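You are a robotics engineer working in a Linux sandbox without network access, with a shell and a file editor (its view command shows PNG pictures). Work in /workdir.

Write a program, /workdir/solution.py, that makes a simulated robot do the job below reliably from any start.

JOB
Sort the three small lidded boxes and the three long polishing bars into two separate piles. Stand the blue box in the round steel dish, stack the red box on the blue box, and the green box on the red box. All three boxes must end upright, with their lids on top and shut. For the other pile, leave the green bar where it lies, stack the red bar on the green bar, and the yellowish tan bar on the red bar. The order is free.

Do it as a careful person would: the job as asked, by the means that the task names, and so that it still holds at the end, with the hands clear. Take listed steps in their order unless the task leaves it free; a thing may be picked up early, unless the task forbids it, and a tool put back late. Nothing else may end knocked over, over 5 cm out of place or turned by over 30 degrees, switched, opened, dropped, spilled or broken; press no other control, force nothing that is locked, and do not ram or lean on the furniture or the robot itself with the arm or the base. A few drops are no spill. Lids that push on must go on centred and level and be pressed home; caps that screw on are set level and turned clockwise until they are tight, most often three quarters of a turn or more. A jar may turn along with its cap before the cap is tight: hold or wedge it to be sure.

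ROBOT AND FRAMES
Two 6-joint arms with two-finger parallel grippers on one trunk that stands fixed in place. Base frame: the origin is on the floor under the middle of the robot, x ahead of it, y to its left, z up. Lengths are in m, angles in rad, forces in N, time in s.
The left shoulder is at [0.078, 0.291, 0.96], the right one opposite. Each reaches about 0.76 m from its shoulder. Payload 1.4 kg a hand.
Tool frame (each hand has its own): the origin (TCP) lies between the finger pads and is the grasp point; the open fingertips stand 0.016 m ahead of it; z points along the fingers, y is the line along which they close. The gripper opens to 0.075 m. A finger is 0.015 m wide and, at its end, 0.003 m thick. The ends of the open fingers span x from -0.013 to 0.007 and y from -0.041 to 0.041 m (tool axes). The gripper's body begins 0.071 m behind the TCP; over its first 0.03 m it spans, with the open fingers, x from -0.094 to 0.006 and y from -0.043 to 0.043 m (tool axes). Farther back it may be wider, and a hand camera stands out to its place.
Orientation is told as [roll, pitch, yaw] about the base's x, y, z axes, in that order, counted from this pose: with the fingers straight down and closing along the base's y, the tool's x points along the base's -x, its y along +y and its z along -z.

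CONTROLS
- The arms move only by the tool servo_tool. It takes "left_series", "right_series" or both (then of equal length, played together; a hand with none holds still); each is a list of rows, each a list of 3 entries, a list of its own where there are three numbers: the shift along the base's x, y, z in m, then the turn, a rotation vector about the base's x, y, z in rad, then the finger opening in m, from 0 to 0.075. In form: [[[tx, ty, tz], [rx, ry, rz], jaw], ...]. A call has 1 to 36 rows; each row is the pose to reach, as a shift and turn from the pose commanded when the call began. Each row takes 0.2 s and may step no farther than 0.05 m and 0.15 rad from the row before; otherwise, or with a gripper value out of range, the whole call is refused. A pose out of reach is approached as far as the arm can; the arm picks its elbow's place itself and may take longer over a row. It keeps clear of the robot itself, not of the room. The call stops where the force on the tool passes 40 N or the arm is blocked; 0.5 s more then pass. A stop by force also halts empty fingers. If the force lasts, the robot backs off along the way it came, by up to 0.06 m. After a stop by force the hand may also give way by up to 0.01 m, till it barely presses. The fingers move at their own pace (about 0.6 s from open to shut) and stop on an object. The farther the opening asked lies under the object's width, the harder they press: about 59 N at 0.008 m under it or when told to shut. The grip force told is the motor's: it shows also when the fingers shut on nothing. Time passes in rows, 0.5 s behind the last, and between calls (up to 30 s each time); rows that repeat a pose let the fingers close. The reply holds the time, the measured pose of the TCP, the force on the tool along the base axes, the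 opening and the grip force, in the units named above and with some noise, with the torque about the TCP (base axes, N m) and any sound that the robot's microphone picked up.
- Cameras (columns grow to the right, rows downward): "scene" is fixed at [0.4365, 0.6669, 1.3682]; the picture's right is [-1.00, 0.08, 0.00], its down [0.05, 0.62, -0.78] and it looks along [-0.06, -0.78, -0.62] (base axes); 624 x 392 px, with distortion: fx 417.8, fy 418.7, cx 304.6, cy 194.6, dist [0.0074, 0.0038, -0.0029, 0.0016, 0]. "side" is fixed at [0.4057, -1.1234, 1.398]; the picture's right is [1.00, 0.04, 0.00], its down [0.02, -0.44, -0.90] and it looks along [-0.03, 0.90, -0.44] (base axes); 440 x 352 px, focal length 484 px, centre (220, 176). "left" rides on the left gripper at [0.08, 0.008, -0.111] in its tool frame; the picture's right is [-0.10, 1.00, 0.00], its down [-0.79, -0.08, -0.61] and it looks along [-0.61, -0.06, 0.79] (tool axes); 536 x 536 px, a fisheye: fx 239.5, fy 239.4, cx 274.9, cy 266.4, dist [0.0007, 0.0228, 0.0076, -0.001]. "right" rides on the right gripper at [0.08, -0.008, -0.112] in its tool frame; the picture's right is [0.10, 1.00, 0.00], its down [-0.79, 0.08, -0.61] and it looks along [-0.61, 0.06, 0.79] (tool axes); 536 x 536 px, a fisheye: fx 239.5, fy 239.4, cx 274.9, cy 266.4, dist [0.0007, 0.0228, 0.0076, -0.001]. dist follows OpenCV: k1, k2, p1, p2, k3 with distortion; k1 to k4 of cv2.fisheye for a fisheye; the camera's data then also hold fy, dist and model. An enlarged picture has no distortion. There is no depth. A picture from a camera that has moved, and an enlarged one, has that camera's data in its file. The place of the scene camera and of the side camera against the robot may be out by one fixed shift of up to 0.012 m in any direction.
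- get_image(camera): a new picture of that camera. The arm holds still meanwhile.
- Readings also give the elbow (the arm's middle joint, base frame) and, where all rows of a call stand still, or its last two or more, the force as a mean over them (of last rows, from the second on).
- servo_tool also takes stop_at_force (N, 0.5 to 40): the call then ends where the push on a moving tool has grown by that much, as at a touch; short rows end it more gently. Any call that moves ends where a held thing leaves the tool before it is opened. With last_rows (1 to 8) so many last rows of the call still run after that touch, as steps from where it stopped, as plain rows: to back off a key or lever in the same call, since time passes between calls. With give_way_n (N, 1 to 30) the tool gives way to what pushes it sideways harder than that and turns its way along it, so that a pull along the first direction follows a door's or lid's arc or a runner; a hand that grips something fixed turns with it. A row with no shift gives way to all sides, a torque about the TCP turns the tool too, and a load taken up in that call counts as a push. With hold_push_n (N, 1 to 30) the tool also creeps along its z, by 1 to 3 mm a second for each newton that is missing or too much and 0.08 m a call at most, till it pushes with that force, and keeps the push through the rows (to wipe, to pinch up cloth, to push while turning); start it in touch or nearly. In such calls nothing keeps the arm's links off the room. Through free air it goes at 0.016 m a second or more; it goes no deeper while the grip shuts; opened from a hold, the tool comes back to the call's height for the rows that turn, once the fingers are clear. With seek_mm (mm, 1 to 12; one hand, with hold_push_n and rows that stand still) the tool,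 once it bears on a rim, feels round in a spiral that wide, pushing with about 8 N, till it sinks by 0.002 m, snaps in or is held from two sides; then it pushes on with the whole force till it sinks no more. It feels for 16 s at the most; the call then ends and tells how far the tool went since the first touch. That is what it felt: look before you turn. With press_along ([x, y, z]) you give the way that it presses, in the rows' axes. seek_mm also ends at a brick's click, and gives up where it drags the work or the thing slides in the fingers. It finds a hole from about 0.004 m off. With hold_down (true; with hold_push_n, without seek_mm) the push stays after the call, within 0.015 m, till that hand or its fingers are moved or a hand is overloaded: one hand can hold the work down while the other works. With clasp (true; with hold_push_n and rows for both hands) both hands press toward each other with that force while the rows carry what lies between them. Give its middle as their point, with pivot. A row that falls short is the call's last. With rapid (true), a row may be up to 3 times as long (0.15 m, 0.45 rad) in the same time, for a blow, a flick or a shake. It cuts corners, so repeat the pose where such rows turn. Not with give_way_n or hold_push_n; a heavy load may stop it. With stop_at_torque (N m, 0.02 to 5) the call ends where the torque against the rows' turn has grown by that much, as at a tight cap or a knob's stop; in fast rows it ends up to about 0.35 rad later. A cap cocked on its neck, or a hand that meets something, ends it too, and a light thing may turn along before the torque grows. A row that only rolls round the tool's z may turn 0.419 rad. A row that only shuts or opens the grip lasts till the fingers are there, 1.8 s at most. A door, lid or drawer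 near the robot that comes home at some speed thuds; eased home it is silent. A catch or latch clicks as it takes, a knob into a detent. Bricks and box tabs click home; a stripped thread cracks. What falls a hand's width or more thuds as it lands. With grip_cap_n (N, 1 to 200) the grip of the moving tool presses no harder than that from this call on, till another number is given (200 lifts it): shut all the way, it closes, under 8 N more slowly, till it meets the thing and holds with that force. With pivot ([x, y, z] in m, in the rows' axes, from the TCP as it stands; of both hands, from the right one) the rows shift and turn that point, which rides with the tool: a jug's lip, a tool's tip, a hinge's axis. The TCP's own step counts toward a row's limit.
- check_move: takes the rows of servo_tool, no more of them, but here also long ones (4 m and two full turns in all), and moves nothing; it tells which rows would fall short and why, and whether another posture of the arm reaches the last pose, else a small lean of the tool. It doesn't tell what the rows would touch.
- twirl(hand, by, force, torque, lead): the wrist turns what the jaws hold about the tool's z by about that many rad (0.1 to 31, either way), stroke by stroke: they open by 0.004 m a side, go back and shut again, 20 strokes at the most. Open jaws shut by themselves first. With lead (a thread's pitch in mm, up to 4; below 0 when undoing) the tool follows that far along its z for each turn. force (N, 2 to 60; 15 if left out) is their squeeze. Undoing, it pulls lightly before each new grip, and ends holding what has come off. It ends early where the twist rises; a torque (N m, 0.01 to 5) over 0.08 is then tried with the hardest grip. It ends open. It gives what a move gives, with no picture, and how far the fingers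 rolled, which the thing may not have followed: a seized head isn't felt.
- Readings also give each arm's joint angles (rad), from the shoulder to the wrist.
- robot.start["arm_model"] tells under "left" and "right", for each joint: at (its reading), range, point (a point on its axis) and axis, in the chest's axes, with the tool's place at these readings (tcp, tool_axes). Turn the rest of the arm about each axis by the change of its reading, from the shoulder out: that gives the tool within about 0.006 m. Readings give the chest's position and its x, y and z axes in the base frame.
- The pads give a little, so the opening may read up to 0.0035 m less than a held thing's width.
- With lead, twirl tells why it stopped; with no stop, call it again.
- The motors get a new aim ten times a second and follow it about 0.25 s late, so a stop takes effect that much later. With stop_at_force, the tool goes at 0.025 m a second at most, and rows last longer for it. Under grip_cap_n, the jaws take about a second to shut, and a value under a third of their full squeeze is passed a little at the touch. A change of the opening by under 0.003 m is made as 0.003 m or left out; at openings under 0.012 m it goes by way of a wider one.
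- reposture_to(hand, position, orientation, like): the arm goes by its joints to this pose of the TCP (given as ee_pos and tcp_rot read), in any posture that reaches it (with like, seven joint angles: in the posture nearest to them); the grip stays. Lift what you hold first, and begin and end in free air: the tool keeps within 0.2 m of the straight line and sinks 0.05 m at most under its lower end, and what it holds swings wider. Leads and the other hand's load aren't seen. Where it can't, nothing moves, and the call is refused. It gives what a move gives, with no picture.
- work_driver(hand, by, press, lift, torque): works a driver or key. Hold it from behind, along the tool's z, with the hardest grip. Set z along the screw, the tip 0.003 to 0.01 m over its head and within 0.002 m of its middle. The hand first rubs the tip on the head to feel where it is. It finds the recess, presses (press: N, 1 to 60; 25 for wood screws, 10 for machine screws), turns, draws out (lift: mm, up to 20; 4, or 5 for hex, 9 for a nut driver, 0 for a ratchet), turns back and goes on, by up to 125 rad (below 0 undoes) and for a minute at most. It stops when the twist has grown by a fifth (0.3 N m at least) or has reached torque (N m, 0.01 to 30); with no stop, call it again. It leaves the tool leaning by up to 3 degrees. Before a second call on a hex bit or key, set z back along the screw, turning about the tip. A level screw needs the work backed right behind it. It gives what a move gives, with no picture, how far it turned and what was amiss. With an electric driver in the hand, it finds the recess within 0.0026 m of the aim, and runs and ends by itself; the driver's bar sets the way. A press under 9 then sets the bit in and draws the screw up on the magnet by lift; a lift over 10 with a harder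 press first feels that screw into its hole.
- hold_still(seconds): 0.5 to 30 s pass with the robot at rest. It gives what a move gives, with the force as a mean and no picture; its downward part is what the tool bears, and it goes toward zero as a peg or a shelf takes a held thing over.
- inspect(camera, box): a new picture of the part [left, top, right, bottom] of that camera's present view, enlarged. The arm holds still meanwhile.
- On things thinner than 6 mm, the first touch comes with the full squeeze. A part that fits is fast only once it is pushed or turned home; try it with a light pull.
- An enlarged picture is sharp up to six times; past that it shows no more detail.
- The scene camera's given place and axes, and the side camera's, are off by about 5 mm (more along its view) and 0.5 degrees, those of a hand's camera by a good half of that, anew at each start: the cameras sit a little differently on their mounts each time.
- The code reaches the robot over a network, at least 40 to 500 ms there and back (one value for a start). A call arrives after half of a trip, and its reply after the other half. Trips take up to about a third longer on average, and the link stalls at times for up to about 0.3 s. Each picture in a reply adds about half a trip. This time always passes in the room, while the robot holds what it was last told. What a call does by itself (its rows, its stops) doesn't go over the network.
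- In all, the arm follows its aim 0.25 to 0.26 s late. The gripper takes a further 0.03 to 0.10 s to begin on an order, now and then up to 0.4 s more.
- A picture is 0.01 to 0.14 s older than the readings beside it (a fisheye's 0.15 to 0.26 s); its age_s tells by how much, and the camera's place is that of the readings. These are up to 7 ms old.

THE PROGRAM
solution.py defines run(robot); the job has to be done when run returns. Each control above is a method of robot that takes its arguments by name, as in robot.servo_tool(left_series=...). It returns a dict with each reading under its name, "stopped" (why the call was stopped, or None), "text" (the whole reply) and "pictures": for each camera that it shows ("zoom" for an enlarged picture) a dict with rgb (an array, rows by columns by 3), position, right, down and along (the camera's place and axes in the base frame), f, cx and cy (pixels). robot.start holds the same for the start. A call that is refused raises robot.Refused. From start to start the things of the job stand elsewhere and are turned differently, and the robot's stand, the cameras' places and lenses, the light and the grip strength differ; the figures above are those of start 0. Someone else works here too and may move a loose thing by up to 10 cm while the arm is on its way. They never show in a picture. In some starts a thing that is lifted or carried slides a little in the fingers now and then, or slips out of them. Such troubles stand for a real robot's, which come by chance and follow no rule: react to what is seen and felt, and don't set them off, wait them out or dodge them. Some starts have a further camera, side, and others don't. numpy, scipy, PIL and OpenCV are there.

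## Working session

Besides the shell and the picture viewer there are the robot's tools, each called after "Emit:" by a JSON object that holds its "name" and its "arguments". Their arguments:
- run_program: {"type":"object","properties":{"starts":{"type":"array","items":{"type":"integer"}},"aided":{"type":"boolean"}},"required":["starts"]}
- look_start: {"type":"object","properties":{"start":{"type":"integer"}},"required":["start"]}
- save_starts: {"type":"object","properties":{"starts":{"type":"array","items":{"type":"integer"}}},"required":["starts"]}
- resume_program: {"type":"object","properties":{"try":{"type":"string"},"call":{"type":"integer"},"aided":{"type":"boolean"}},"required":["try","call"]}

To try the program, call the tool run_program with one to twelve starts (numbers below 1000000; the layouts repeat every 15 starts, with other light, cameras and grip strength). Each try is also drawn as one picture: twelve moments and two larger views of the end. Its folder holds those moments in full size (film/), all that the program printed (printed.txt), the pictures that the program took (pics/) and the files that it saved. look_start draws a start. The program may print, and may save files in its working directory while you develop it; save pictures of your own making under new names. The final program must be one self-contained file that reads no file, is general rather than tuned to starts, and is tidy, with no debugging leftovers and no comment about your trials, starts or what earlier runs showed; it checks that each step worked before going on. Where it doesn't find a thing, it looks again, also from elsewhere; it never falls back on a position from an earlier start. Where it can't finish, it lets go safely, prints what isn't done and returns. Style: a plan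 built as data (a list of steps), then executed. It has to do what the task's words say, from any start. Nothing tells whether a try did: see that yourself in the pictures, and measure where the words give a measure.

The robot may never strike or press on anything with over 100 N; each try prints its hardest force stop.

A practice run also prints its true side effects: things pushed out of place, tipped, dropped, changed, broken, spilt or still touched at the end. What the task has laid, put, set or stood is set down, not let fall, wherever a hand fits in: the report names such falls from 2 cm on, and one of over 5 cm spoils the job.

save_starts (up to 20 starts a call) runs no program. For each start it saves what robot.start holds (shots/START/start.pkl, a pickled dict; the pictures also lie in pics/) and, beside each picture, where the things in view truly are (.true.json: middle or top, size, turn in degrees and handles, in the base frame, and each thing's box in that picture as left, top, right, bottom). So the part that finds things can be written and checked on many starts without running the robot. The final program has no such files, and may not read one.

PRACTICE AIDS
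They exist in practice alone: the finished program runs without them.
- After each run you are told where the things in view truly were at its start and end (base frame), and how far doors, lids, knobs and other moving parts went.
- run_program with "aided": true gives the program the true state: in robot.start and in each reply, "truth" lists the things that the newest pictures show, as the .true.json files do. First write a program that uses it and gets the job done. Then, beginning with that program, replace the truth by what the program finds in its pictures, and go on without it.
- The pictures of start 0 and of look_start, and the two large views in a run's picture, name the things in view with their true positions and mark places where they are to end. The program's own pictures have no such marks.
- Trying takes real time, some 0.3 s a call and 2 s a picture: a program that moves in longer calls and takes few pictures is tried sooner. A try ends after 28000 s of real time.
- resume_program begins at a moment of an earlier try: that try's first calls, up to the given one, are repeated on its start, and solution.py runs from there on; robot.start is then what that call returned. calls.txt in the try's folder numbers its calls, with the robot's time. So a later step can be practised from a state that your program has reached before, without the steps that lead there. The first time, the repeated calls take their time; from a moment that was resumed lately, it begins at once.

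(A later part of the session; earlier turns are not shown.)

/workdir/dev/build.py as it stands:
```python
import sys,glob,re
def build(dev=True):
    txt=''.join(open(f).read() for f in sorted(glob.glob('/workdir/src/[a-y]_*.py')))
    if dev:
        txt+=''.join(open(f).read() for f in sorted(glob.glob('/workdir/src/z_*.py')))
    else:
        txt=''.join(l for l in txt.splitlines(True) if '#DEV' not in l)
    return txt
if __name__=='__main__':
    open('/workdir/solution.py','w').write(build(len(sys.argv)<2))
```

```bash
cd /workdir && python dev/t_place.py 021; awk '/lost sight/{f=1} f' runs/021_start53/log.txt | cut -c1-200 | grep -v "travel\|neighbour" | head -90
```

```text
red box 12
   true off mean [ 1.9  0.8 37. ] sd [2.2 1.8 0. ] max [ 7.2  4.1 37. ]
   meas err mean [0.7 0.1 0.1] sd [0.8 1.  1.4] max [2.4 1.8 2.6]
   landing mean [1. 0. 1.] sd [1.4 0.9 0.9] max [3.8 1.5 2.8]
   rest mean [0.1 0.7] sd [1.3 1.8]
green box 12
   true off mean [ 1.3 -0.9 37. ] sd [2.5 1.6 0. ] max [ 7.3  4.6 37. ]
   meas err mean [ 0.  -0.4  1. ] sd [0.9 0.6 1.2] max [1.7 1.7 2.8]
   landing mean [ 0.6 -0.2 -0.7] sd [1.4 1.6 0.6] max [4.3 3.7 1.6]
   rest mean [ 0.7 -0.3] sd [2.8 1.6]
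blue box 12
   true off mean [-1.5 -0.3 14. ] sd [1.8 1.3 0. ] max [ 4.9  3.  14. ]
   meas err mean [-2.5 -0.1  2.7] sd [1.1 0.3 0.7] max [4.4 0.5 3.7]
   landing mean [ 0.2  0.2 -0.9] sd [1.1 0.9 0.6] max [2.1 1.6 1.8]
   rest mean [ 0.8 -0.4] sd [0.8 1.2]
red bar 12
   true off mean [-1.5 -0.9 24. ] sd [1.5 1.1 0. ] max [ 4.2  3.2 24. ]
   meas err mean [-0.8 -0.5  0.4] sd [0.4 1.1 0.9] max [1.4 3.9 2.6]
   landing mean [-0.7 -0.3 -0.9] sd [1.  1.1 0.6] max [2.4 2.1 2. ]
   rest mean [ 0.  -0.1] sd [1.1 0.7]
tan bar 12
   true off mean [ 1.8 -0.4 24. ] sd [1.6 1.6 0. ] max [ 4.9  4.1 24. ]
   meas err mean [ 2.5  0.1 -4.3] sd [1.1 0.7 0.6] max [4.3 1.5 5.4]
   landing mean [-0.8 -0.2  3.9] sd [1.3 1.3 0.9] max [2.6 2.8 5.2]
   rest mean [ 0.1 -0.2] sd [1.3 1.1]
021_start53 red box 40 [ 7.2  4.1 37. ] [ 1.7  1.  -2.6] [ 3.8 -1.4  2.6] (0.63, 0.72)
021_start53 green box 40 [ 7.3 -1.4 37. ] [ 0.  -0.7  1.5] [ 0.3 -2.2 -0.7] (0.99, 0.66)
[264 #52] TROUBLE lost sight of the red box
[274 #53] locate blue box [((0.78), ([0.59 , 0.007]))]
[274 #54] measure blue box [0.5813 0.014 ] yaw 74 q 0.90 share 1.00 lean [-1.6  3.3  1.1] sag -11.1 err [ 3.8 -7.5  0. ] yaw -4.4
[284 #55] locate red box [((0.81), ([0.475, 0.177]))]
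[284 #56] measure red box [0.4813 0.1875] yaw 66 q 1.00 share 1.00 lean [-1.3 -2.   0.9] sag -1.4 err [-4.2 -9.5  0. ] yaw -1.8
[284 #56] grasp left pitch 40 cost 0.24 clasp 6.60 [0.055 0.023]
[289 #57] locate red box [((0.95), ([0.483, 0.191]))]
[289 #58] measure red box [0.4835 0.1918] yaw 67 q 1.00 share 1.00 lean [-1.2 -1.9  0.9] sag -2.8 err [-1.9 -5.2  0. ] yaw -1.4
[289 #58] grasp left pitch 40 cost 0.24 clasp 9.60 [0.005 0.009]
[296 #59] measure red box [0.483  0.1921] yaw 67 q 0.99 share 1.00 lean [-1.4 -2.4  1. ] sag -1.5 err [-2.5 -4.9  0. ] yaw -1.2
[296 #59]   off [-1.2  0.3 -2.2] [-0.5  0.1  0.2]
[299 #60] measure red box [0.4826 0.1917] yaw 66 q 1.00 share 1.00 lean [-1.5 -3.1  1.1] sag 0.5 err [-2.9 -5.3  0. ] yaw -1.6
[299 #60]   off [ 0.1 -0.8 -1.4] [-0.8  0.3 -0.5]
[303 #61] hold red box q 0.96 ends 0.89 change(tool) [ 0.1  0.4 -0.5] [0.1 1.4 0.3] y -0.1 err [-2.6 -5.5  1.4] tilt 1.6 true (0, -0.0)
[306 #62] hold red box q 0.97 ends 0.89 change(tool) [ 0.1 -0.1  0. ] [ 0.  -0.2  0.2] y -0.2 err [-3.  -5.1  1.2] tilt 1.6 true (0, -0.0)
[310 #63] hold red box q 0.97 ends 0.97 change(tool) [-0.3  0.3  0.5] [-0.3 -0.2 -0.7] y 0.1 err [-1.1 -7.5  5.9] tilt 0.7 true (2, -0.0)
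[316 #64] locate blue box [((0.63), ([0.585, 0.012]))]
[316 #65] hold red box q 0.85 ends 0.97 change(tool) [-0.2 -0.3  0.2] [0.8 0.8 0.9] y -0.2 err [ 0.7 -8.6 10. ] tilt 0.7 true (4, -0.0)
[316 #65] measure blue box [0.5767 0.0173] yaw 73 q 0.92 share 1.00 lean [-2.3  2.9  1.7] sag -8.8 err [-0.9 -4.2  0. ] yaw -4.6
[322 #66] hold red box q 0.89 ends 0.78 change(tool) [-0.1  0.2  0.3] [-1.4 -1.5 -1.1] y -0.0 err [ 0.9 -7.1  3.7] tilt 1.8 true (4, -0.0)
[322 #66] measure blue box [0.5801 0.015 ] yaw 74 q 0.52 share 0.69 lean [-2.3  2.9  1.7] sag -9.4 err [ 2.6 -6.5  0. ] yaw -4.4
[322 #66]   off [ 1.8 -2.9  1. ] [ 0.4  1.7 -1.3]
[327 #67] hold red box q 0.86 ends 0.78 change(tool) [0.  0.  0.1] [ 0.5  0.4 -0.1] y 0.0 err [ 1.1 -7.3  2.6] tilt 0.6 true (3, -0.0)
[327 #67] measure blue box [0.5805 0.0147] yaw 73 q 0.63 share 0.72 lean [-2.3  2.9  1.7] sag -10.0 err [ 3.  -6.8  0. ] yaw -4.7
[327 #67]   off [-1.1  0.5 -1.1] [ 0.4 -0.4 -0.1]
[330 #67]   touch -4.0000000000000036 [ 3.3 -2.4  2.6] [4.1, -1.6, 4.3] 
[335 #68] placed red box [1.4 6. ]
[335 #68] measure red box [0.5859 0.0116] yaw -17 q 1.00 share 1.00 lean [-0.4  2.1 -0.1] sag -13.4 err [ -0.1 -11.4   0. ] yaw -2.6
[343 #69] locate green box [((0.74), ([0.516, 0.322]))]
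[343 #70] measure green box [0.5112 0.3164] yaw 35 q 1.00 share 1.00 lean [ 3.5  1.3 -3.5] sag -5.8 err [4.2 0.4 0. ] yaw -2.3
[343 #70] grasp left pitch 40 cost 0.39 clasp 0.68 [0.011 1.543]
[350 #71] locate green box [((0.76), ([0.513, 0.309]))]
[350 #72] measure green box [0.5102 0.3163] yaw 35 q 1.00 share 1.00 lean [-0.8  0.5  0.1] sag -7.2 err [3.2 0.3 0. ] yaw -2.0
[350 #72] grasp left pitch 40 cost 0.36 clasp 3.68 [0.002 0.096]
[356 #73] measure green box [0.5095 0.3159] yaw 35 q 1.00 share 1.00 lean [-0.9  0.4  0.2] sag -7.5 err [ 2.5 -0.1  0. ] yaw -1.9
[356 #73]   off [-0.3  0.2  0.9] [-0.5  0.1 -0. ]
[361 #74] measure green box [0.5081 0.3171] yaw 35 q 0.89 share 1.00 lean [-1.   0.   0.3] sag -6.1 err [1.1 1.1 0. ] yaw -1.8
[361 #74]   off [-2.2  1.6 -1.2] [-0.1  0.5  0.5]
[365 #75] hold green box q 0.95 ends 0.86 change(tool) [ 0.6 -2.9 -0.6] [0.5 0.7 0.3] y -0.2 err [0.8 1.  0.9] tilt 0.8 true (0, 0.0)
[368 #76] hold green box q 0.98 ends 1.00 change(tool) [0.4 0.1 0.7] [-0.4 -3.9 -0.3] y -0.1 err [0.9 1.5 1.4] tilt 3.1 true (4, 0.1)
[370 #77] hold green box q 0.97 ends 0.97 change(tool) [ 0.1 -0.2 -0.3] [0.2 0.5 0.2] y -0.3 err [ 1.2 -3.1  1.4] tilt 2.4 true (3, 0.1)
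[373 #78] hold green box q 0.99 ends 1.00 change(tool) [-0.4  0.1  0.6] [ 0.  -0.4 -0.2] y -0.2 err [ 1.7 -4.9  1.7] tilt 3.3 true (3, 0.1)
[376 #79] hold green box q 0.99 ends 0.97 change(tool) [ 0.1 -0.1 -0.2] [0.  0.3 0.2] y -0.3 err [ 1.  -6.7  3.2] tilt 3.2 true (3, 0.1)
[380 #80] locate red box [((0.89), ([0.59 , 0.013]))]
[380 #81] hold green box q 0.97 ends 1.00 change(tool) [-0.1 -0.1  1. ] [-0.1 -2.  -0.3] y -0.4 err [ 1.3 -8.9  4.4] tilt 5.8 true (5, 0.2)
[380 #81] measure red box [0.5861 0.013 ] yaw -17 q 0.95 share 1.00 lean [ 0.1  2.1 -0.7] sag -10.8 err [  0.1 -10.    0. ] yaw -2.7
[388 #82] hold green box q 0.91 ends 0.94 change(tool) [-0.1  0.1  0.2] [ 1.1 -0.3  0.4] y -0.3 err [ 2.2 -9.  -1.5] tilt 1.1 true (2, 0.2)
[388 #82] measure red box [0.588  0.0133] yaw -16 q 0.99 share 0.66 lean [ 0.1  2.1 -0.7] sag -10.6 err [ 2.  -9.7  0. ] yaw -2.4
[388 #82]   off [ 0.4  1.2 -0.3] [1.1 0.3 1.4]
[391 #82]   touch -4.0000000000000036 [-0.4 -2.2 -0.7] [2.3, -0.7, 2.3] 
[404 #82]   touch -4.0000000000000036 [ 1.3 -2.3  0.7] [-2.6, 1.2, 2.7] 
[408 #83] placed green box [8.7 4. ]
[408 #83] measure green box [0.5953 0.007 ] yaw -16 q 1.00 share 1.00 lean [-0.7  2.6 -0. ] sag -11.2 err [  2.3 -11.5   0. ] yaw -2.6
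[423 #84] check green box [((0.51), ([ 3., -0., -1.]))]
[423 #84] check tan bar [((0.91), ([  5., -13.,   1.]))]
```

```bash
cd /workdir && cp -r src dev/src_v4 && python dev/build.py final && wc -l solution.py && grep -n -i "dev\|truth\|start [0-9]\|trial\|open(\|pickle\|TODO" solution.py; awk 'length>120' solution.py | wc -l; python - <<'E'
import ast,collections,re
src=open('solution.py').read(); t=ast.parse(src)
words=collections.Counter(re.findall(r'[A-Za-z_]\w*',re.sub(r'#.*','',re.sub(r'"""[\s\S]*?"""','',src))))
for n in ast.walk(t):
    if isinstance(n,(ast.FunctionDef,ast.ClassDef)) and words[n.name]<2: print('unused def',n.name)
    if isinstance(n,ast.FunctionDef):
        st={x.id for x in ast.walk(n) if isinstance(x,ast.Name) and isinstance(x.ctx,ast.Store)}|{a.arg for a in n.args.args}
        ld={x.id for x in ast.walk(n) if isinstance(x,ast.Name) and isinstance(x.ctx,ast.Load)}
        if st-ld-{'_','self'}: print(n.name,'unused',st-ld-{'_','self'})
for n in t.body:
    if isinstance(n,ast.Assign):
        for x in ast.walk(n.targets[0]):
            if isinstance(x,ast.Name) and words[x.id]<2: print('unused const',x.id)
print([n.name for n in ast.walk(t) if isinstance(n,(ast.FunctionDef,ast.ClassDef)) and not ast.get_docstring(n)])
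E
tail -30 solution.py
```

```text
1392 solution.py
0
unused def run
['unit', 'wrapped', 'turn', 'turn_of', 'pose', 'apply', 'apply_each', 'raised', 'yaw_of', 'agree', 'circle', 'Shape', 'Sighting', 'Grasp', 'least_cost', 'require_free', 'Step', '__init__', 'pixel_size', 'quality', 'share', '__init__', 'joints', 'tool_at', '__init__', 'tool', 'width', 'as_read', 'margin', 'move', 'set_opening', '_servo', '_joints', '_lag', 'width', 'height', 'lowest', 'foot', 'cloud', '__init__', 'standing', 'load_pose', 'load_cloud', 'gripping', 'bears', 'require_grip', 'go', 'let_go', 'free_hand', 'due', 'effort', 'lookout', 'goal']


@dataclass
class Step:
    thing: Thing
    support: Thing
    tries: int = 0

    @property
    def due(self):
        return self.support.in_place and not self.thing.in_place and self.tries < TRIES


def run(robot):
    """Works through the plan, always at the first of the due steps that have been tried least."""
    job = Job(robot)
    steps = [Step(job.things[step["stack"]], job.things[step["on"]]) for step in PLAN]
    job.attempt("Getting ready", job.get_ready)
    while due := [step for step in steps if step.due]:
        step = min(due, key=lambda step: step.tries)
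        step.tries += 1
        if not job.attempt(f"Stacking the {step.thing.name}", job.stack, step.thing, step.support):
            job.attempt("Freeing the hand", job.free_hand)
            step.thing.measured = step.support.measured = False
        if not any(step.due for step in steps):
            job.attempt("Checking the piles", job.check_piles)
    job.attempt("Parking", job.use, None)
    for step in steps:
        if not step.thing.in_place:
            print(f"Not done: the {step.thing.name} is not known to stand well on the {step.support.name}.")
```

Emit:
{"name": "run_program", "arguments": {"starts": [100,101,102,103,104,105,106,107,108,109,110,111]}}

```text
start 100: the program ran to its end; ended at 491 s after 300 calls; force stops 0; side effects: none; picture: runs/022_start100/film.png
truly, at the start (base frame, m): ring box middle [0.397, -0.035, 0.77], turned 10.0 degrees; steel parts dish middle [0.58, -0.01, 0.781], turned 90.0 degrees; ring box middle [0.429, 0.072, 0.77], turned 135.0 degrees; blue ring box lid middle [0.397, -0.035, 0.791], turned to -0.0 degrees (shut 0.0, open 95.0); ring box middle [0.485, 0.164, 0.77], turned 59.0 degrees; red ring box lid middle [0.429, 0.072, 0.791], turned to -0.0 degrees (shut 0.0, open 95.0); red rouge bar middle [0.468, -0.154, 0.772], turned -169.0 degrees; green compound bar middle [0.525, -0.178, 0.772], turned 176.0 degrees; new tan compound bar middle [0.374, -0.242, 0.772], turned 172.0 degrees; green ring box lid middle [0.485, 0.164, 0.791], turned to -0.0 degrees (shut 0.0, open 95.0); mid-size patterned cast silver ring middle [0.67, 0.228, 0.77], turned 174.0 degrees; small cast silver signet ring middle [0.666, 0.266, 0.768], turned -119.0 degrees; casting dish middle [0.685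, 0.25, 0.769], turned 94.0 degrees; small narrow plain cast silver ring middle [0.704, 0.218, 0.768], turned -27.0 degrees; mid-size cast silver signet ring middle [0.703, 0.251, 0.769], turned 40.0 degrees; large wide plain cast silver ring middle [0.698, 0.283, 0.769], turned 107.0 degrees
truly, at the end (base frame, m): ring box middle [0.577, -0.009, 0.784], turned -78.0 degrees; steel parts dish middle [0.58, -0.01, 0.781], turned 90.0 degrees; ring box middle [0.579, -0.007, 0.821], turned 102.0 degrees; blue ring box lid middle [0.576, -0.009, 0.805], turned to -0.0 degrees (shut 0.0, open 95.0); ring box middle [0.582, -0.01, 0.858], turned 70.0 degrees; red ring box lid middle [0.58, -0.007, 0.842], turned to -0.0 degrees (shut 0.0, open 95.0); red rouge bar middle [0.526, -0.178, 0.796], turned -4.0 degrees; green compound bar middle [0.525, -0.178, 0.772], turned 176.0 degrees; new tan compound bar middle [0.524, -0.174, 0.82], turned 176.0 degrees
truly, parts that move: blue ring box lid turns from 0 (shut) to 95 (open) degrees: -0 at the start, -0 to -0 on the way, -0 at the end; red ring box lid turns from 0 (shut) to 95 (open) degrees: -0 at the start, -0 to -0 on the way, -0 at the end; green ring box lid turns from 0 (shut) to 95 (open) degrees: -0 at the start, -0 to -0 on the way, -0 at the end; sanding spindle turns from 0 (shut) to 360 (open) degrees: 0 at the start, 0 to 0 on the way, 0 at the end
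Stacking the green box: lost sight of the green box.

start 101: the program ran to its end; ended at 516 s after 246 calls; force stops 0; side effects: none; picture: runs/022_start101/film.png
truly, at the start (base frame, m): ring box middle [0.356, -0.039, 0.77], turned -126.0 degrees; steel parts dish middle [0.52, 0.002, 0.781], turned -174.0 degrees; ring box middle [0.377, 0.046, 0.77], turned -72.0 degrees; blue ring box lid middle [0.356, -0.039, 0.791], turned to -0.0 degrees (shut 0.0, open 95.0); ring box middle [0.415, 0.25, 0.77], turned -43.0 degrees; red ring box lid middle [0.377, 0.046, 0.791], turned to -0.0 degrees (shut 0.0, open 95.0); red rouge bar middle [0.405, -0.153, 0.772], turned 95.0 degrees; green compound bar middle [0.495, -0.245, 0.772], turned -167.0 degrees; new tan compound bar middle [0.402, -0.243, 0.772], turned -158.0 degrees; green ring box lid middle [0.415, 0.25, 0.791], turned to -0.0 degrees (shut 0.0, open 95.0); mid-size patterned cast silver ring middle [0.62, 0.228, 0.77], turned 174.0 degrees; small cast silver signet ring middle [0.616, 0.266, 0.768], turned -119.0 degrees; casting dish middle [0.635, 0.25, 0.769], turned 94.0 degrees; small narrow plain cast silver ring middle [0.654, 0.218, 0.768], turned -27.0 degrees; mid-size cast silver signet ring middle [0.653, 0.251, 0.769], turned 40.0 degrees; large wide plain cast silver ring middle [0.648, 0.283, 0.769], turned 107.0 degrees
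truly, at the end (base frame, m): ring box middle [0.522, -0.002, 0.784], turned -135.0 degrees; steel parts dish middle [0.52, 0.002, 0.781], turned -173.0 degrees; ring box middle [0.529, 0.002, 0.821], turned -46.0 degrees; blue ring box lid middle [0.522, -0.002, 0.805], turned to -0.0 degrees (shut 0.0, open 95.0); ring box middle [0.532, -0.002, 0.858], turned -137.0 degrees; red ring box lid middle [0.528, 0.002, 0.842], turned to -0.0 degrees (shut 0.0, open 95.0); red rouge bar middle [0.499, -0.244, 0.796], turned -167.0 degrees; green compound bar middle [0.495, -0.245, 0.772], turned -167.0 degrees; new tan compound bar middle [0.495, -0.243, 0.82], turned -167.0 degrees
truly, parts that move: blue ring box lid turns from 0 (shut) to 95 (open) degrees: -0 at the start, -0 to 0.9 on the way, -0 at the end; red ring box lid turns from 0 (shut) to 95 (open) degrees: -0 at the start, -0 to -0 on the way, -0 at the end; green ring box lid turns from 0 (shut) to 95 (open) degrees: -0 at the start, -0 to 0.2 on the way, -0 at the end; sanding spindle turns from 0 (shut) to 360 (open) degrees: 0 at the start, 0 to 0 on the way, 0 at the end
Stacking the red box: lost sight of the red box.
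Stacking the green box: the green box cannot be set on the red box as it is held.

start 102: the program ran to its end; ended at 403 s after 229 calls; force stops 0; side effects: none; picture: runs/022_start102/film.png
truly, at the start (base frame, m): ring box middle [0.407, 0.002, 0.77], turned -164.0 degrees; steel parts dish middle [0.58, 0.04, 0.781], turned 90.0 degrees; ring box middle [0.438, 0.087, 0.77], turned 145.0 degrees; blue ring box lid middle [0.407, 0.002, 0.791], turned to -0.0 degrees (shut 0.0, open 95.0); ring box middle [0.482, 0.314, 0.77], turned 54.0 degrees; red ring box lid middle [0.438, 0.087, 0.791], turned to -0.0 degrees (shut 0.0, open 95.0); red rouge bar middle [0.423, -0.11, 0.772], turned -67.0 degrees; green compound bar middle [0.555, -0.112, 0.772], turned -95.0 degrees; new tan compound bar middle [0.466, -0.308, 0.772], turned -73.0 degrees; green ring box lid middle [0.482, 0.314, 0.791], turned to -0.0 degrees (shut 0.0, open 95.0); mid-size patterned cast silver ring middle [0.67, 0.278, 0.77], turned 174.0 degrees; small cast silver signet ring middle [0.666, 0.316, 0.768], turned -119.0 degrees; casting dish middle [0.685, 0.3, 0.769], turned 94.0 degrees; small narrow plain cast silver ring middle [0.704, 0.268, 0.768], turned -27.0 degrees; mid-size cast silver signet ring middle [0.703, 0.301, 0.769], turned 40.0 degrees; large wide plain cast silver ring middle [0.698, 0.333, 0.769], turned 107.0 degrees
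truly, at the end (base frame, m): ring box middle [0.58, 0.046, 0.784], turned 136.0 degrees; steel parts dish middle [0.58, 0.04, 0.781], turned 90.0 degrees; ring box middle [0.582, 0.049, 0.821], turned 46.0 degrees; blue ring box lid middle [0.58, 0.047, 0.805], turned to -0.0 degrees (shut 0.0, open 95.0); ring box middle [0.585, 0.049, 0.858], turned 45.0 degrees; red ring box lid middle [0.582, 0.049, 0.842], turned to -0.0 degrees (shut 0.0, open 95.0); red rouge bar middle [0.552, -0.114, 0.796], turned -96.0 degrees; green compound bar middle [0.555, -0.112, 0.772], turned -95.0 degrees; new tan compound bar middle [0.551, -0.116, 0.82], turned -96.0 degrees
truly, parts that move: blue ring box lid turns from 0 (shut) to 95 (open) degrees: -0 at the start, -0 to -0 on the way, -0 at the end; red ring box lid turns from 0 (shut) to 95 (open) degrees: -0 at the start, -0 to -0 on the way, -0 at the end; green ring box lid turns from 0 (shut) to 95 (open) degrees: -0 at the start, -0 to -0 on the way, -0 at the end; sanding spindle turns from 0 (shut) to 360 (open) degrees: 0 at the start, 0 to 0 on the way, 0 at the end
Stacking the blue box: lost sight of the blue box.

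start 103: the program ran to its end; ended at 486 s after 248 calls; force stops 0; side effects: none; picture: runs/022_start103/film.png
truly, at the start (base frame, m): ring box middle [0.298, -0.04, 0.77], turned -145.0 degrees; steel parts dish middle [0.48, -0.01, 0.781], turned 90.0 degrees; ring box middle [0.321, 0.14, 0.77], turned -80.0 degrees; blue ring box lid middle [0.298, -0.04, 0.791], turned to -0.0 degrees (shut 0.0, open 95.0); ring box middle [0.396, 0.226, 0.77], turned -133.0 degrees; red ring box lid middle [0.321, 0.14, 0.791], turned to -0.0 degrees (shut 0.0, open 95.0); red rouge bar middle [0.356, -0.148, 0.772], turned 1.0 degrees; green compound bar middle [0.478, -0.22, 0.772], turned -112.0 degrees; new tan compound bar middle [0.399, -0.358, 0.772], turned -132.0 degrees; green ring box lid middle [0.396, 0.226, 0.791], turned to -0.0 degrees (shut 0.0, open 95.0); mid-size patterned cast silver ring middle [0.57, 0.228, 0.77], turned 174.0 degrees; small cast silver signet ring middle [0.566, 0.266, 0.768], turned -119.0 degrees; casting dish middle [0.585, 0.25, 0.769], turned 94.0 degrees; small narrow plain cast silver ring middle [0.604, 0.218, 0.768], turned -27.0 degrees; mid-size cast silver signet ring middle [0.603, 0.251, 0.769], turned 40.0 degrees; large wide plain cast silver ring middle [0.598, 0.283, 0.769], turned 107.0 degrees
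truly, at the end (base frame, m): ring box middle [0.481, -0.011, 0.784], turned 91.0 degrees; steel parts dish middle [0.48, -0.01, 0.781], turned 90.0 degrees; ring box middle [0.48, -0.011, 0.821], turned -180.0 degrees; blue ring box lid middle [0.481, -0.011, 0.805], turned to -0.0 degrees (shut 0.0, open 95.0); ring box middle [0.483, -0.013, 0.858], turned -90.0 degrees; red ring box lid middle [0.48, -0.01, 0.842], turned to -0.0 degrees (shut 0.0, open 95.0); red rouge bar middle [0.477, -0.222, 0.796], turned -112.0 degrees; green compound bar middle [0.478, -0.22, 0.772], turned -112.0 degrees; new tan compound bar middle [0.476, -0.221, 0.82], turned -112.0 degrees
truly, parts that move: blue ring box lid turns from 0 (shut) to 95 (open) degrees: -0 at the start, -0 to 0.2 on the way, -0 at the end; red ring box lid turns from 0 (shut) to 95 (open) degrees: -0 at the start, -0 to -0 on the way, -0 at the end; green ring box lid turns from 0 (shut) to 95 (open) degrees: -0 at the start, -0 to 8.7 on the way, -0 at the end; sanding spindle turns from 0 (shut) to 360 (open) degrees: 0 at the start, 0 to 0 on the way, 0 at the end
Stacking the green box: the green box cannot be set on the red box as it is held.

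start 104: the program ran to its end; ended at 346 s after 213 calls; force stops 0; side effects: none; picture: runs/022_start104/film.png
truly, at the start (base frame, m): ring box middle [0.334, 0.045, 0.77], turned 62.0 degrees; steel parts dish middle [0.531, 0.105, 0.781], turned -93.0 degrees; ring box middle [0.498, 0.242, 0.77], turned 10.0 degrees; blue ring box lid middle [0.334, 0.045, 0.791], turned to -0.0 degrees (shut 0.0, open 95.0); ring box middle [0.528, 0.353, 0.77], turned 63.0 degrees; red ring box lid middle [0.498, 0.242, 0.791], turned to -0.0 degrees (shut 0.0, open 95.0); red rouge bar middle [0.392, -0.071, 0.772], turned -115.0 degrees; green compound bar middle [0.534, -0.124, 0.772], turned -105.0 degrees; new tan compound bar middle [0.399, -0.204, 0.772], turned -52.0 degrees; green ring box lid middle [0.528, 0.353, 0.791], turned to -0.0 degrees (shut 0.0, open 95.0); mid-size patterned cast silver ring middle [0.62, 0.328, 0.77], turned 174.0 degrees; small cast silver signet ring middle [0.616, 0.366, 0.768], turned -119.0 degrees
truly, at the end (base frame, m): ring box middle [0.53, 0.106, 0.784], turned 77.0 degrees; steel parts dish middle [0.531, 0.105, 0.781], turned -93.0 degrees; ring box middle [0.53, 0.106, 0.821], turned 76.0 degrees; blue ring box lid middle [0.53, 0.106, 0.805], turned to -0.0 degrees (shut 0.0, open 95.0); ring box middle [0.531, 0.105, 0.858], turned 77.0 degrees; red ring box lid middle [0.53, 0.106, 0.842], turned to -0.0 degrees (shut 0.0, open 95.0); red rouge bar middle [0.534, -0.123, 0.796], turned -104.0 degrees; green compound bar middle [0.534, -0.124, 0.772], turned -104.0 degrees; new tan compound bar middle [0.533, -0.123, 0.82], turned -104.0 degrees
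truly, parts that move: blue ring box lid turns from 0 (shut) to 95 (open) degrees: -0 at the start, -0 to 0.2 on the way, -0 at the end; red ring box lid turns from 0 (shut) to 95 (open) degrees: -0 at the start, -0 to -0 on the way, -0 at the end; green ring box lid turns from 0 (shut) to 95 (open) degrees: -0 at the start, -0 to -0 on the way, -0 at the end; outlet switch turns from -12 (shut) to 12 (open) degrees: 12 at the start, 12 to 12 on the way, 12 at the end; sanding spindle turns from 0 (shut) to 360 (open) degrees: 0 at the start, 0 to 0 on the way, 0 at the end

start 105: the program ran to its end; ended at 455 s after 272 calls; force stops 0; side effects: none; picture: runs/022_start105/film.png
truly, at the start (base frame, m): ring box middle [0.409, 0.021, 0.77], turned 159.0 degrees; steel parts dish middle [0.579, 0.063, 0.781], turned 5.0 degrees; ring box middle [0.424, 0.109, 0.77], turned -23.0 degrees; blue ring box lid middle [0.409, 0.021, 0.791], turned to -0.0 degrees (shut 0.0, open 95.0); ring box middle [0.523, 0.28, 0.77], turned -85.0 degrees; red ring box lid middle [0.424, 0.109, 0.791], turned to -0.0 degrees (shut 0.0, open 95.0); red rouge bar middle [0.414, -0.073, 0.772], turned 73.0 degrees; green compound bar middle [0.571, -0.155, 0.772], turned 140.0 degrees; new tan compound bar middle [0.418, -0.336, 0.772], turned -43.0 degrees; green ring box lid middle [0.523, 0.28, 0.791], turned to -0.0 degrees (shut 0.0, open 95.0); mid-size patterned cast silver ring middle [0.67, 0.278, 0.77], turned 174.0 degrees
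truly, at the end (base frame, m): ring box middle [0.579, 0.066, 0.784], turned -134.0 degrees; steel parts dish middle [0.579, 0.063, 0.781], turned 5.0 degrees; ring box middle [0.584, 0.06, 0.821], turned -132.0 degrees; blue ring box lid middle [0.579, 0.067, 0.805], turned to -0.0 degrees (shut 0.0, open 95.0); ring box middle [0.589, 0.057, 0.858], turned -133.0 degrees; red ring box lid middle [0.583, 0.061, 0.842], turned to -0.0 degrees (shut 0.0, open 95.0); red rouge bar middle [0.57, -0.159, 0.796], turned 140.0 degrees; green compound bar middle [0.571, -0.155, 0.772], turned 140.0 degrees; new tan compound bar middle [0.572, -0.158, 0.82], turned -41.0 degrees
truly, parts that move: blue ring box lid turns from 0 (shut) to 95 (open) degrees: -0 at the start, -0 to -0 on the way, -0 at the end; red ring box lid turns from 0 (shut) to 95 (open) degrees: -0 at the start, -0 to -0 on the way, -0 at the end; green ring box lid turns from 0 (shut) to 95 (open) degrees: -0 at the start, -0 to 3.1 on the way, -0 at the end; sanding spindle turns from 0 (shut) to 360 (open) degrees: 0 at the start, 0 to 0 on the way, 0 at the end
Stacking the red box: lost sight of the red box.
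Stacking the green box: the green box slid in the fingers.

start 106: the program ran to its end; ended at 455 s after 262 calls; force stops 0; side effects: none; picture: runs/022_start106/film.png
truly, at the start (base frame, m): ring box middle [0.347, 0.046, 0.77], turned -124.0 degrees; steel parts dish middle [0.53, 0.09, 0.781], turned 90.0 degrees; ring box middle [0.369, 0.145, 0.77], turned 57.0 degrees; blue ring box lid middle [0.347, 0.046, 0.791], turned to -0.0 degrees (shut 0.0, open 95.0); ring box middle [0.42, 0.311, 0.77], turned -26.0 degrees; red ring box lid middle [0.369, 0.145, 0.791], turned to -0.0 degrees (shut 0.0, open 95.0); red rouge bar middle [0.374, -0.135, 0.772], turned -70.0 degrees; green compound bar middle [0.513, -0.043, 0.772], turned -79.0 degrees; new tan compound bar middle [0.519, -0.127, 0.772], turned -79.0 degrees; green ring box lid middle [0.42, 0.311, 0.791], turned to -0.0 degrees (shut 0.0, open 95.0); mid-size patterned cast silver ring middle [0.62, 0.328, 0.77], turned 174.0 degrees; small cast silver signet ring middle [0.616, 0.366, 0.768], turned -119.0 degrees; casting dish middle [0.635, 0.35, 0.769], turned 94.0 degrees; small narrow plain cast silver ring middle [0.654, 0.318, 0.768], turned -27.0 degrees; mid-size cast silver signet ring middle [0.653, 0.351, 0.769], turned 40.0 degrees; large wide plain cast silver ring middle [0.648, 0.383, 0.769], turned 107.0 degrees
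truly, at the end (base frame, m): ring box middle [0.531, 0.092, 0.784], turned -120.0 degrees; steel parts dish middle [0.53, 0.09, 0.781], turned 90.0 degrees; ring box middle [0.534, 0.093, 0.821], turned 60.0 degrees; blue ring box lid middle [0.53, 0.092, 0.805], turned to -0.0 degrees (shut 0.0, open 95.0); ring box middle [0.537, 0.092, 0.858], turned -120.0 degrees; red ring box lid middle [0.534, 0.093, 0.842], turned to -0.0 degrees (shut 0.0, open 95.0); red rouge bar middle [0.511, -0.042, 0.796], turned -79.0 degrees; green compound bar middle [0.513, -0.043, 0.772], turned -79.0 degrees; new tan compound bar middle [0.513, -0.043, 0.82], turned -79.0 degrees
truly, parts that move: blue ring box lid turns from 0 (shut) to 95 (open) degrees: -0 at the start, -0 to 0.1 on the way, -0 at the end; red ring box lid turns from 0 (shut) to 95 (open) degrees: -0 at the start, -0 to -0 on the way, -0 at the end; green ring box lid turns from 0 (shut) to 95 (open) degrees: -0 at the start, -0 to 2.3 on the way, -0 at the end; sanding spindle turns from 0 (shut) to 360 (open) degrees: 0 at the start, 0 to 0 on the way, 0 at the end; outlet switch turns from -12 (shut) to 12 (open) degrees: 12 at the start, 12 to 12 on the way, 12 at the end
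Stacking the red box: lost sight of the red box.
Stacking the green box: the green box slid in the fingers.

start 107: the program ran to its end; ended at 344 s after 218 calls; force stops 0; side effects: none; picture: runs/022_start107/film.png
truly, at the start (base frame, m): ring box middle [0.353, -0.036, 0.77], turned 162.0 degrees; steel parts dish middle [0.53, 0.04, 0.781], turned 90.0 degrees; ring box middle [0.409, 0.093, 0.77], turned 162.0 degrees; blue ring box lid middle [0.353, -0.036, 0.791], turned to -0.0 degrees (shut 0.0, open 95.0); ring box middle [0.525, 0.289, 0.77], turned 178.0 degrees; red ring box lid middle [0.409, 0.093, 0.791], turned to -0.0 degrees (shut 0.0, open 95.0); red rouge bar middle [0.384, -0.229, 0.772], turned 25.0 degrees; green compound bar middle [0.509, -0.168, 0.772], turned 117.0 degrees; new tan compound bar middle [0.473, -0.282, 0.772], turned 163.0 degrees; green ring box lid middle [0.525, 0.289, 0.791], turned to -0.0 degrees (shut 0.0, open 95.0); mid-size patterned cast silver ring middle [0.62, 0.278, 0.77], turned 174.0 degrees; small cast silver signet ring middle [0.616, 0.316, 0.768], turned -119.0 degrees; casting dish middle [0.635, 0.3, 0.769], turned 94.0 degrees; small narrow plain cast silver ring middle [0.654, 0.268, 0.768], turned -27.0 degrees; mid-size cast silver signet ring middle [0.653, 0.301, 0.769], turned 40.0 degrees; large wide plain cast silver ring middle [0.648, 0.333, 0.769], turned 107.0 degrees
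truly, at the end (base frame, m): ring box middle [0.531, 0.04, 0.784], turned 120.0 degrees; steel parts dish middle [0.53, 0.04, 0.781], turned 90.0 degrees; ring box middle [0.535, 0.04, 0.821], turned -149.0 degrees; blue ring box lid middle [0.531, 0.04, 0.805], turned to -0.0 degrees (shut 0.0, open 95.0); ring box middle [0.533, 0.039, 0.858], turned 31.0 degrees; red ring box lid middle [0.534, 0.041, 0.842], turned to -0.0 degrees (shut 0.0, open 95.0); red rouge bar middle [0.506, -0.168, 0.796], turned 117.0 degrees; green compound bar middle [0.509, -0.168, 0.772], turned 117.0 degrees; new tan compound bar middle [0.503, -0.168, 0.82], turned 117.0 degrees
truly, parts that move: blue ring box lid turns from 0 (shut) to 95 (open) degrees: -0 at the start, -0 to -0 on the way, -0 at the end; red ring box lid turns from 0 (shut) to 95 (open) degrees: -0 at the start, -0 to -0 on the way, -0 at the end; green ring box lid turns from 0 (shut) to 95 (open) degrees: -0 at the start, -0 to -0 on the way, -0 at the end; sanding spindle turns from 0 (shut) to 360 (open) degrees: 0 at the start, 0 to 0 on the way, 0 at the end; table drawer slides from 0 (shut) to 330 (open) mm: 92 at the start, 92 to 92 on the way, 92 at the end
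Stacking the blue box: lost sight of the blue box.

start 108: the program ran to its end; ended at 374 s after 233 calls; force stops 0; side effects: none; picture: runs/022_start108/film.png
truly, at the start (base frame, m): ring box middle [0.351, -0.023, 0.77], turned -112.0 degrees; steel parts dish middle [0.525, 0.04, 0.781], turned -95.0 degrees; ring box middle [0.392, 0.164, 0.77], turned 86.0 degrees; blue ring box lid middle [0.351, -0.023, 0.791], turned to -0.0 degrees (shut 0.0, open 95.0); ring box middle [0.445, 0.251, 0.77], turned -109.0 degrees; red ring box lid middle [0.392, 0.164, 0.791], turned to -0.0 degrees (shut 0.0, open 95.0); red rouge bar middle [0.354, -0.12, 0.772], turned 100.0 degrees; green compound bar middle [0.505, -0.142, 0.772], turned 63.0 degrees; new tan compound bar middle [0.461, -0.314, 0.772], turned -31.0 degrees; green ring box lid middle [0.445, 0.251, 0.791], turned to -0.0 degrees (shut 0.0, open 95.0); mid-size patterned cast silver ring middle [0.62, 0.278, 0.77], turned 174.0 degrees; small cast silver signet ring middle [0.616, 0.316, 0.768], turned -119.0 degrees; casting dish middle [0.635, 0.3, 0.769], turned 94.0 degrees; small narrow plain cast silver ring middle [0.654, 0.268, 0.768], turned -27.0 degrees; mid-size cast silver signet ring middle [0.653, 0.301, 0.769], turned 40.0 degrees; large wide plain cast silver ring middle [0.648, 0.333, 0.769], turned 107.0 degrees
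truly, at the end (base frame, m): ring box middle [0.527, 0.036, 0.784], turned -61.0 degrees; steel parts dish middle [0.525, 0.04, 0.781], turned -94.0 degrees; ring box middle [0.529, 0.036, 0.821], turned 30.0 degrees; blue ring box lid middle [0.526, 0.036, 0.805], turned to -0.0 degrees (shut 0.0, open 95.0); ring box middle [0.53, 0.037, 0.858], turned -150.0 degrees; red ring box lid middle [0.529, 0.036, 0.842], turned to -0.0 degrees (shut 0.0, open 95.0); red rouge bar middle [0.505, -0.142, 0.796], turned 64.0 degrees; green compound bar middle [0.505, -0.142, 0.772], turned 63.0 degrees; new tan compound bar middle [0.511, -0.144, 0.82], turned -116.0 degrees
truly, parts that move: blue ring box lid turns from 0 (shut) to 95 (open) degrees: -0 at the start, -0 to -0 on the way, -0 at the end; red ring box lid turns from 0 (shut) to 95 (open) degrees: -0 at the start, -0 to 0.4 on the way, -0 at the end; green ring box lid turns from 0 (shut) to 95 (open) degrees: -0 at the start, -0 to 0.2 on the way, -0 at the end; sanding spindle turns from 0 (shut) to 360 (open) degrees: 0 at the start, 0 to 0 on the way, 0 at the end
Stacking the blue box: lost sight of the blue box.

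start 109: the program ran to its end; ended at 371 s after 219 calls; force stops 0; side effects: none; picture: runs/022_start109/film.png
truly, at the start (base frame, m): ring box middle [0.343, 0.034, 0.77], turned -59.0 degrees; steel parts dish middle [0.53, 0.125, 0.781], turned -3.0 degrees; ring box middle [0.391, 0.153, 0.77], turned -82.0 degrees; blue ring box lid middle [0.343, 0.034, 0.791], turned to -0.0 degrees (shut 0.0, open 95.0); ring box middle [0.508, 0.266, 0.77], turned 18.0 degrees; red ring box lid middle [0.391, 0.153, 0.791], turned to -0.0 degrees (shut 0.0, open 95.0); red rouge bar middle [0.38, -0.05, 0.772], turned 90.0 degrees; green compound bar middle [0.538, -0.053, 0.772], turned -67.0 degrees; new tan compound bar middle [0.355, -0.115, 0.772], turned 111.0 degrees; green ring box lid middle [0.508, 0.266, 0.791], turned to -0.0 degrees (shut 0.0, open 95.0)
truly, at the end (base frame, m): ring box middle [0.529, 0.127, 0.784], turned -137.0 degrees; steel parts dish middle [0.53, 0.125, 0.781], turned -3.0 degrees; ring box middle [0.531, 0.126, 0.821], turned -135.0 degrees; blue ring box lid middle [0.528, 0.127, 0.805], turned to -0.0 degrees (shut 0.0, open 95.0); ring box middle [0.529, 0.127, 0.858], turned 46.0 degrees; red ring box lid middle [0.531, 0.126, 0.842], turned to -0.0 degrees (shut 0.0, open 95.0); red rouge bar middle [0.537, -0.054, 0.796], turned 113.0 degrees; green compound bar middle [0.538, -0.053, 0.772], turned -67.0 degrees; new tan compound bar middle [0.538, -0.054, 0.82], turned 114.0 degrees
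truly, parts that move: blue ring box lid turns from 0 (shut) to 95 (open) degrees: -0 at the start, -0 to -0 on the way, -0 at the end; red ring box lid turns from 0 (shut) to 95 (open) degrees: -0 at the start, -0 to -0 on the way, -0 at the end; green ring box lid turns from 0 (shut) to 95 (open) degrees: -0 at the start, -0 to -0 on the way, -0 at the end; outlet switch turns from -12 (shut) to 12 (open) degrees: 12 at the start, 12 to 12 on the way, 12 at the end; sanding spindle turns from 0 (shut) to 360 (open) degrees: 0 at the start, 0 to 0 on the way, 0 at the end

start 110: the program ran to its end; ended at 303 s after 193 calls; force stops 0; side effects: none; picture: runs/022_start110/film.png
truly, at the start (base frame, m): ring box middle [0.379, 0.008, 0.77], turned -111.0 degrees; steel parts dish middle [0.559, 0.042, 0.781], turned -90.0 degrees; ring box middle [0.416, 0.13, 0.77], turned -48.0 degrees; blue ring box lid middle [0.379, 0.008, 0.791], turned to -0.0 degrees (shut 0.0, open 95.0); ring box middle [0.558, 0.195, 0.77], turned 19.0 degrees; red ring box lid middle [0.416, 0.13, 0.791], turned to -0.0 degrees (shut 0.0, open 95.0); red rouge bar middle [0.421, -0.121, 0.772], turned -51.0 degrees; green compound bar middle [0.55, -0.194, 0.772], turned 102.0 degrees; new tan compound bar middle [0.422, -0.297, 0.772], turned 31.0 degrees; green ring box lid middle [0.558, 0.195, 0.791], turned to -0.0 degrees (shut 0.0, open 95.0); mid-size patterned cast silver ring middle [0.67, 0.278, 0.77], turned 174.0 degrees; small cast silver signet ring middle [0.666, 0.316, 0.768], turned -119.0 degrees; casting dish middle [0.685, 0.3, 0.769], turned 94.0 degrees; small narrow plain cast silver ring middle [0.704, 0.268, 0.768], turned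 -27.0 degrees; mid-size cast silver signet ring middle [0.703, 0.301, 0.769], turned 40.0 degrees; large wide plain cast silver ring middle [0.698, 0.333, 0.769], turned 107.0 degrees
truly, at the end (base frame, m): ring box middle [0.559, 0.043, 0.784], turned -107.0 degrees; steel parts dish middle [0.559, 0.042, 0.781], turned -90.0 degrees; ring box middle [0.562, 0.043, 0.821], turned -109.0 degrees; blue ring box lid middle [0.559, 0.043, 0.805], turned to -0.0 degrees (shut 0.0, open 95.0); ring box middle [0.567, 0.042, 0.858], turned 71.0 degrees; red ring box lid middle [0.562, 0.043, 0.842], turned to -0.0 degrees (shut 0.0, open 95.0); red rouge bar middle [0.548, -0.194, 0.796], turned -79.0 degrees; green compound bar middle [0.55, -0.194, 0.772], turned 102.0 degrees; new tan compound bar middle [0.546, -0.193, 0.82], turned 101.0 degrees
truly, parts that move: blue ring box lid turns from 0 (shut) to 95 (open) degrees: -0 at the start, -0 to -0 on the way, -0 at the end; red ring box lid turns from 0 (shut) to 95 (open) degrees: -0 at the start, -0 to -0 on the way, -0 at the end; green ring box lid turns from 0 (shut) to 95 (open) degrees: -0 at the start, -0 to -0 on the way, -0 at the end; sanding spindle turns from 0 (shut) to 360 (open) degrees: 0 at the start, 0 to 0 on the way, 0 at the end

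start 111: the program ran to its end; ended at 339 s after 204 calls; force stops 0; side effects: none; picture: runs/022_start111/film.png
truly, at the start (base frame, m): ring box middle [0.289, 0.074, 0.77], turned -1.0 degrees; steel parts dish middle [0.448, 0.087, 0.781], turned -137.0 degrees; ring box middle [0.334, 0.256, 0.77], turned -54.0 degrees; blue ring box lid middle [0.289, 0.074, 0.791], turned to -0.0 degrees (shut 0.0, open 95.0); ring box middle [0.447, 0.272, 0.77], turned 116.0 degrees; red ring box lid middle [0.334, 0.256, 0.791], turned to -0.0 degrees (shut 0.0, open 95.0); red rouge bar middle [0.42, -0.126, 0.772], turned 127.0 degrees; green compound bar middle [0.498, -0.048, 0.772], turned -89.0 degrees; new tan compound bar middle [0.288, -0.227, 0.772], turned 53.0 degrees; green ring box lid middle [0.447, 0.272, 0.791], turned to -0.0 degrees (shut 0.0, open 95.0); mid-size patterned cast silver ring middle [0.57, 0.328, 0.77], turned 174.0 degrees; small cast silver signet ring middle [0.566, 0.366, 0.768], turned -119.0 degrees; small narrow plain cast silver ring middle [0.604, 0.318, 0.768], turned -27.0 degrees; casting dish middle [0.585, 0.35, 0.769], turned 94.0 degrees; mid-size cast silver signet ring middle [0.603, 0.351, 0.769], turned 40.0 degrees; large wide plain cast silver ring middle [0.598, 0.383, 0.769], turned 107.0 degrees
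truly, at the end (base frame, m): ring box middle [0.45, 0.089, 0.784], turned -30.0 degrees; steel parts dish middle [0.448, 0.087, 0.781], turned -137.0 degrees; ring box middle [0.449, 0.09, 0.821], turned -30.0 degrees; blue ring box lid middle [0.45, 0.089, 0.805], turned to -0.0 degrees (shut 0.0, open 95.0); ring box middle [0.45, 0.088, 0.858], turned 151.0 degrees; red ring box lid middle [0.449, 0.089, 0.842], turned to -0.0 degrees (shut 0.0, open 95.0); red rouge bar middle [0.496, -0.047, 0.796], turned 91.0 degrees; green compound bar middle [0.498, -0.048, 0.772], turned -89.0 degrees; new tan compound bar middle [0.499, -0.047, 0.82], turned 91.0 degrees
truly, parts that move: blue ring box lid turns from 0 (shut) to 95 (open) degrees: -0 at the start, -0 to 0.2 on the way, -0 at the end; red ring box lid turns from 0 (shut) to 95 (open) degrees: -0 at the start, -0 to 0.1 on the way, -0 at the end; green ring box lid turns from 0 (shut) to 95 (open) degrees: -0 at the start, -0 to 0.1 on the way, -0 at the end; outlet switch turns from -12 (shut) to 12 (open) degrees: 12 at the start, 12 to 12 on the way, 12 at the end; sanding spindle turns from 0 (shut) to 360 (open) degrees: 0 at the start, 0 to 0 on the way, 0 at the end
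```

View /workdir/runs/022_start103/film.png

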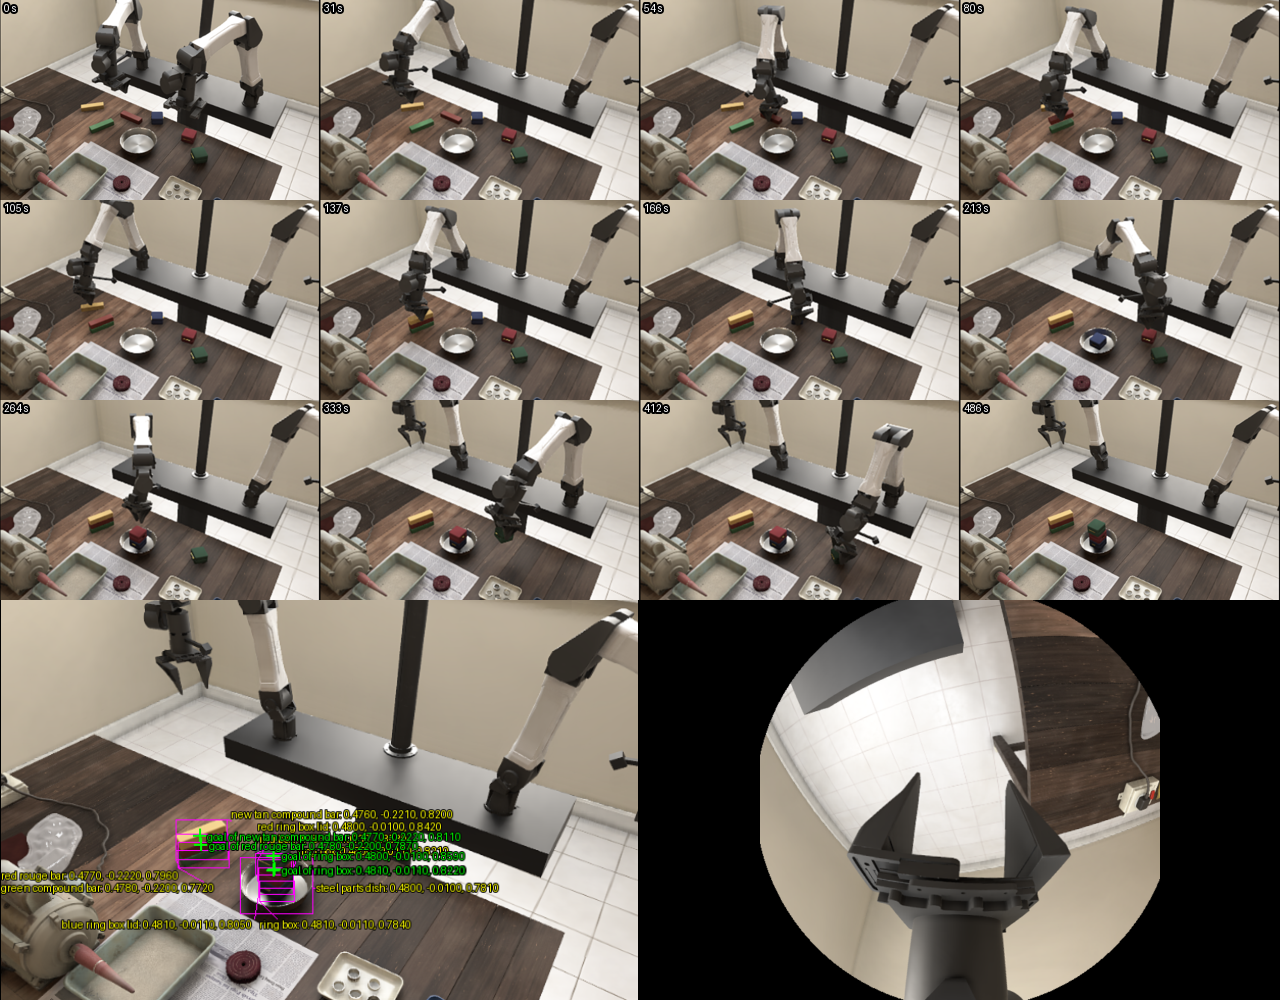

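```bash
cd /workdir && cp solution.py dev/final_022.py; ls runs/022_start103 runs/022_start103/film; cat runs/022_start103/printed.txt; sed -n 165,248p runs/022_start103/calls.txt | cut -c1-150 | awk 'NR%1==0' | head -90
```

```text
runs/022_start103:
calls.txt
film
film.png
pics
printed.txt
solution.py

runs/022_start103/film:
00_0s.png
01_31s.png
02_54s.png
03_80s.png
04_105s.png
05_137s.png
06_166s.png
07_213s.png
08_264s.png
09_333s.png
10_412s.png
11_486s.png
Stacking the green box: the green box cannot be set on the red box as it is held.
165 320.2 s servo_tool
166 320.6 s inspect
167 323.0 s servo_tool
168 325.9 s servo_tool
169 326.2 s inspect
170 329.6 s servo_tool
171 329.9 s inspect
172 333.0 s servo_tool
173 333.4 s inspect
174 336.5 s servo_tool
175 336.9 s inspect
176 340.4 s servo_tool
177 341.8 s servo_tool
178 342.2 s get_image
179 342.9 s inspect
180 344.7 s servo_tool
181 345.1 s inspect
182 351.2 s servo_tool
183 352.9 s servo_tool
184 354.6 s servo_tool
185 354.9 s get_image
186 355.7 s inspect
187 358.4 s servo_tool
188 364.2 s servo_tool
189 365.7 s servo_tool
190 369.8 s servo_tool
191 371.4 s servo_tool
192 372.9 s servo_tool
193 378.0 s servo_tool
194 379.7 s servo_tool
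195 383.6 s servo_tool
196 389.1 s servo_tool
197 390.6 s servo_tool
198 391.0 s get_image
199 391.7 s inspect
200 398.0 s servo_tool
201 399.5 s servo_tool
202 399.9 s get_image
203 400.6 s inspect
204 402.8 s servo_tool
205 404.9 s servo_tool
206 406.4 s servo_tool
207 407.9 s servo_tool
208 408.3 s inspect
209 411.8 s servo_tool
210 413.5 s servo_tool
211 414.9 s servo_tool
212 415.3 s inspect
213 417.7 s servo_tool
214 420.2 s servo_tool
215 420.6 s inspect
216 423.9 s servo_tool
217 424.3 s inspect
218 427.4 s servo_tool
219 427.7 s inspect
220 430.6 s servo_tool
221 431.0 s inspect
222 434.1 s servo_tool
223 435.6 s servo_tool
224 436.0 s get_image
225 436.6 s inspect
226 439.4 s servo_tool
227 441.6 s servo_tool
228 443.1 s servo_tool
229 444.6 s servo_tool
230 444.9 s inspect
231 446.7 s servo_tool
232 448.2 s servo_tool
233 449.7 s servo_tool
234 450.0 s inspect
235 453.2 s servo_tool
236 454.9 s servo_tool
237 458.5 s servo_tool
238 460.2 s servo_tool
239 462.5 s servo_tool
240 463.9 s servo_tool
241 467.0 s servo_tool
242 469.7 s servo_tool
243 471.6 s servo_tool
244 472.1 s inspect
245 478.2 s servo_tool
246 483.9 s servo_tool
247 485.3 s servo_tool
248 485.8 s inspect
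```

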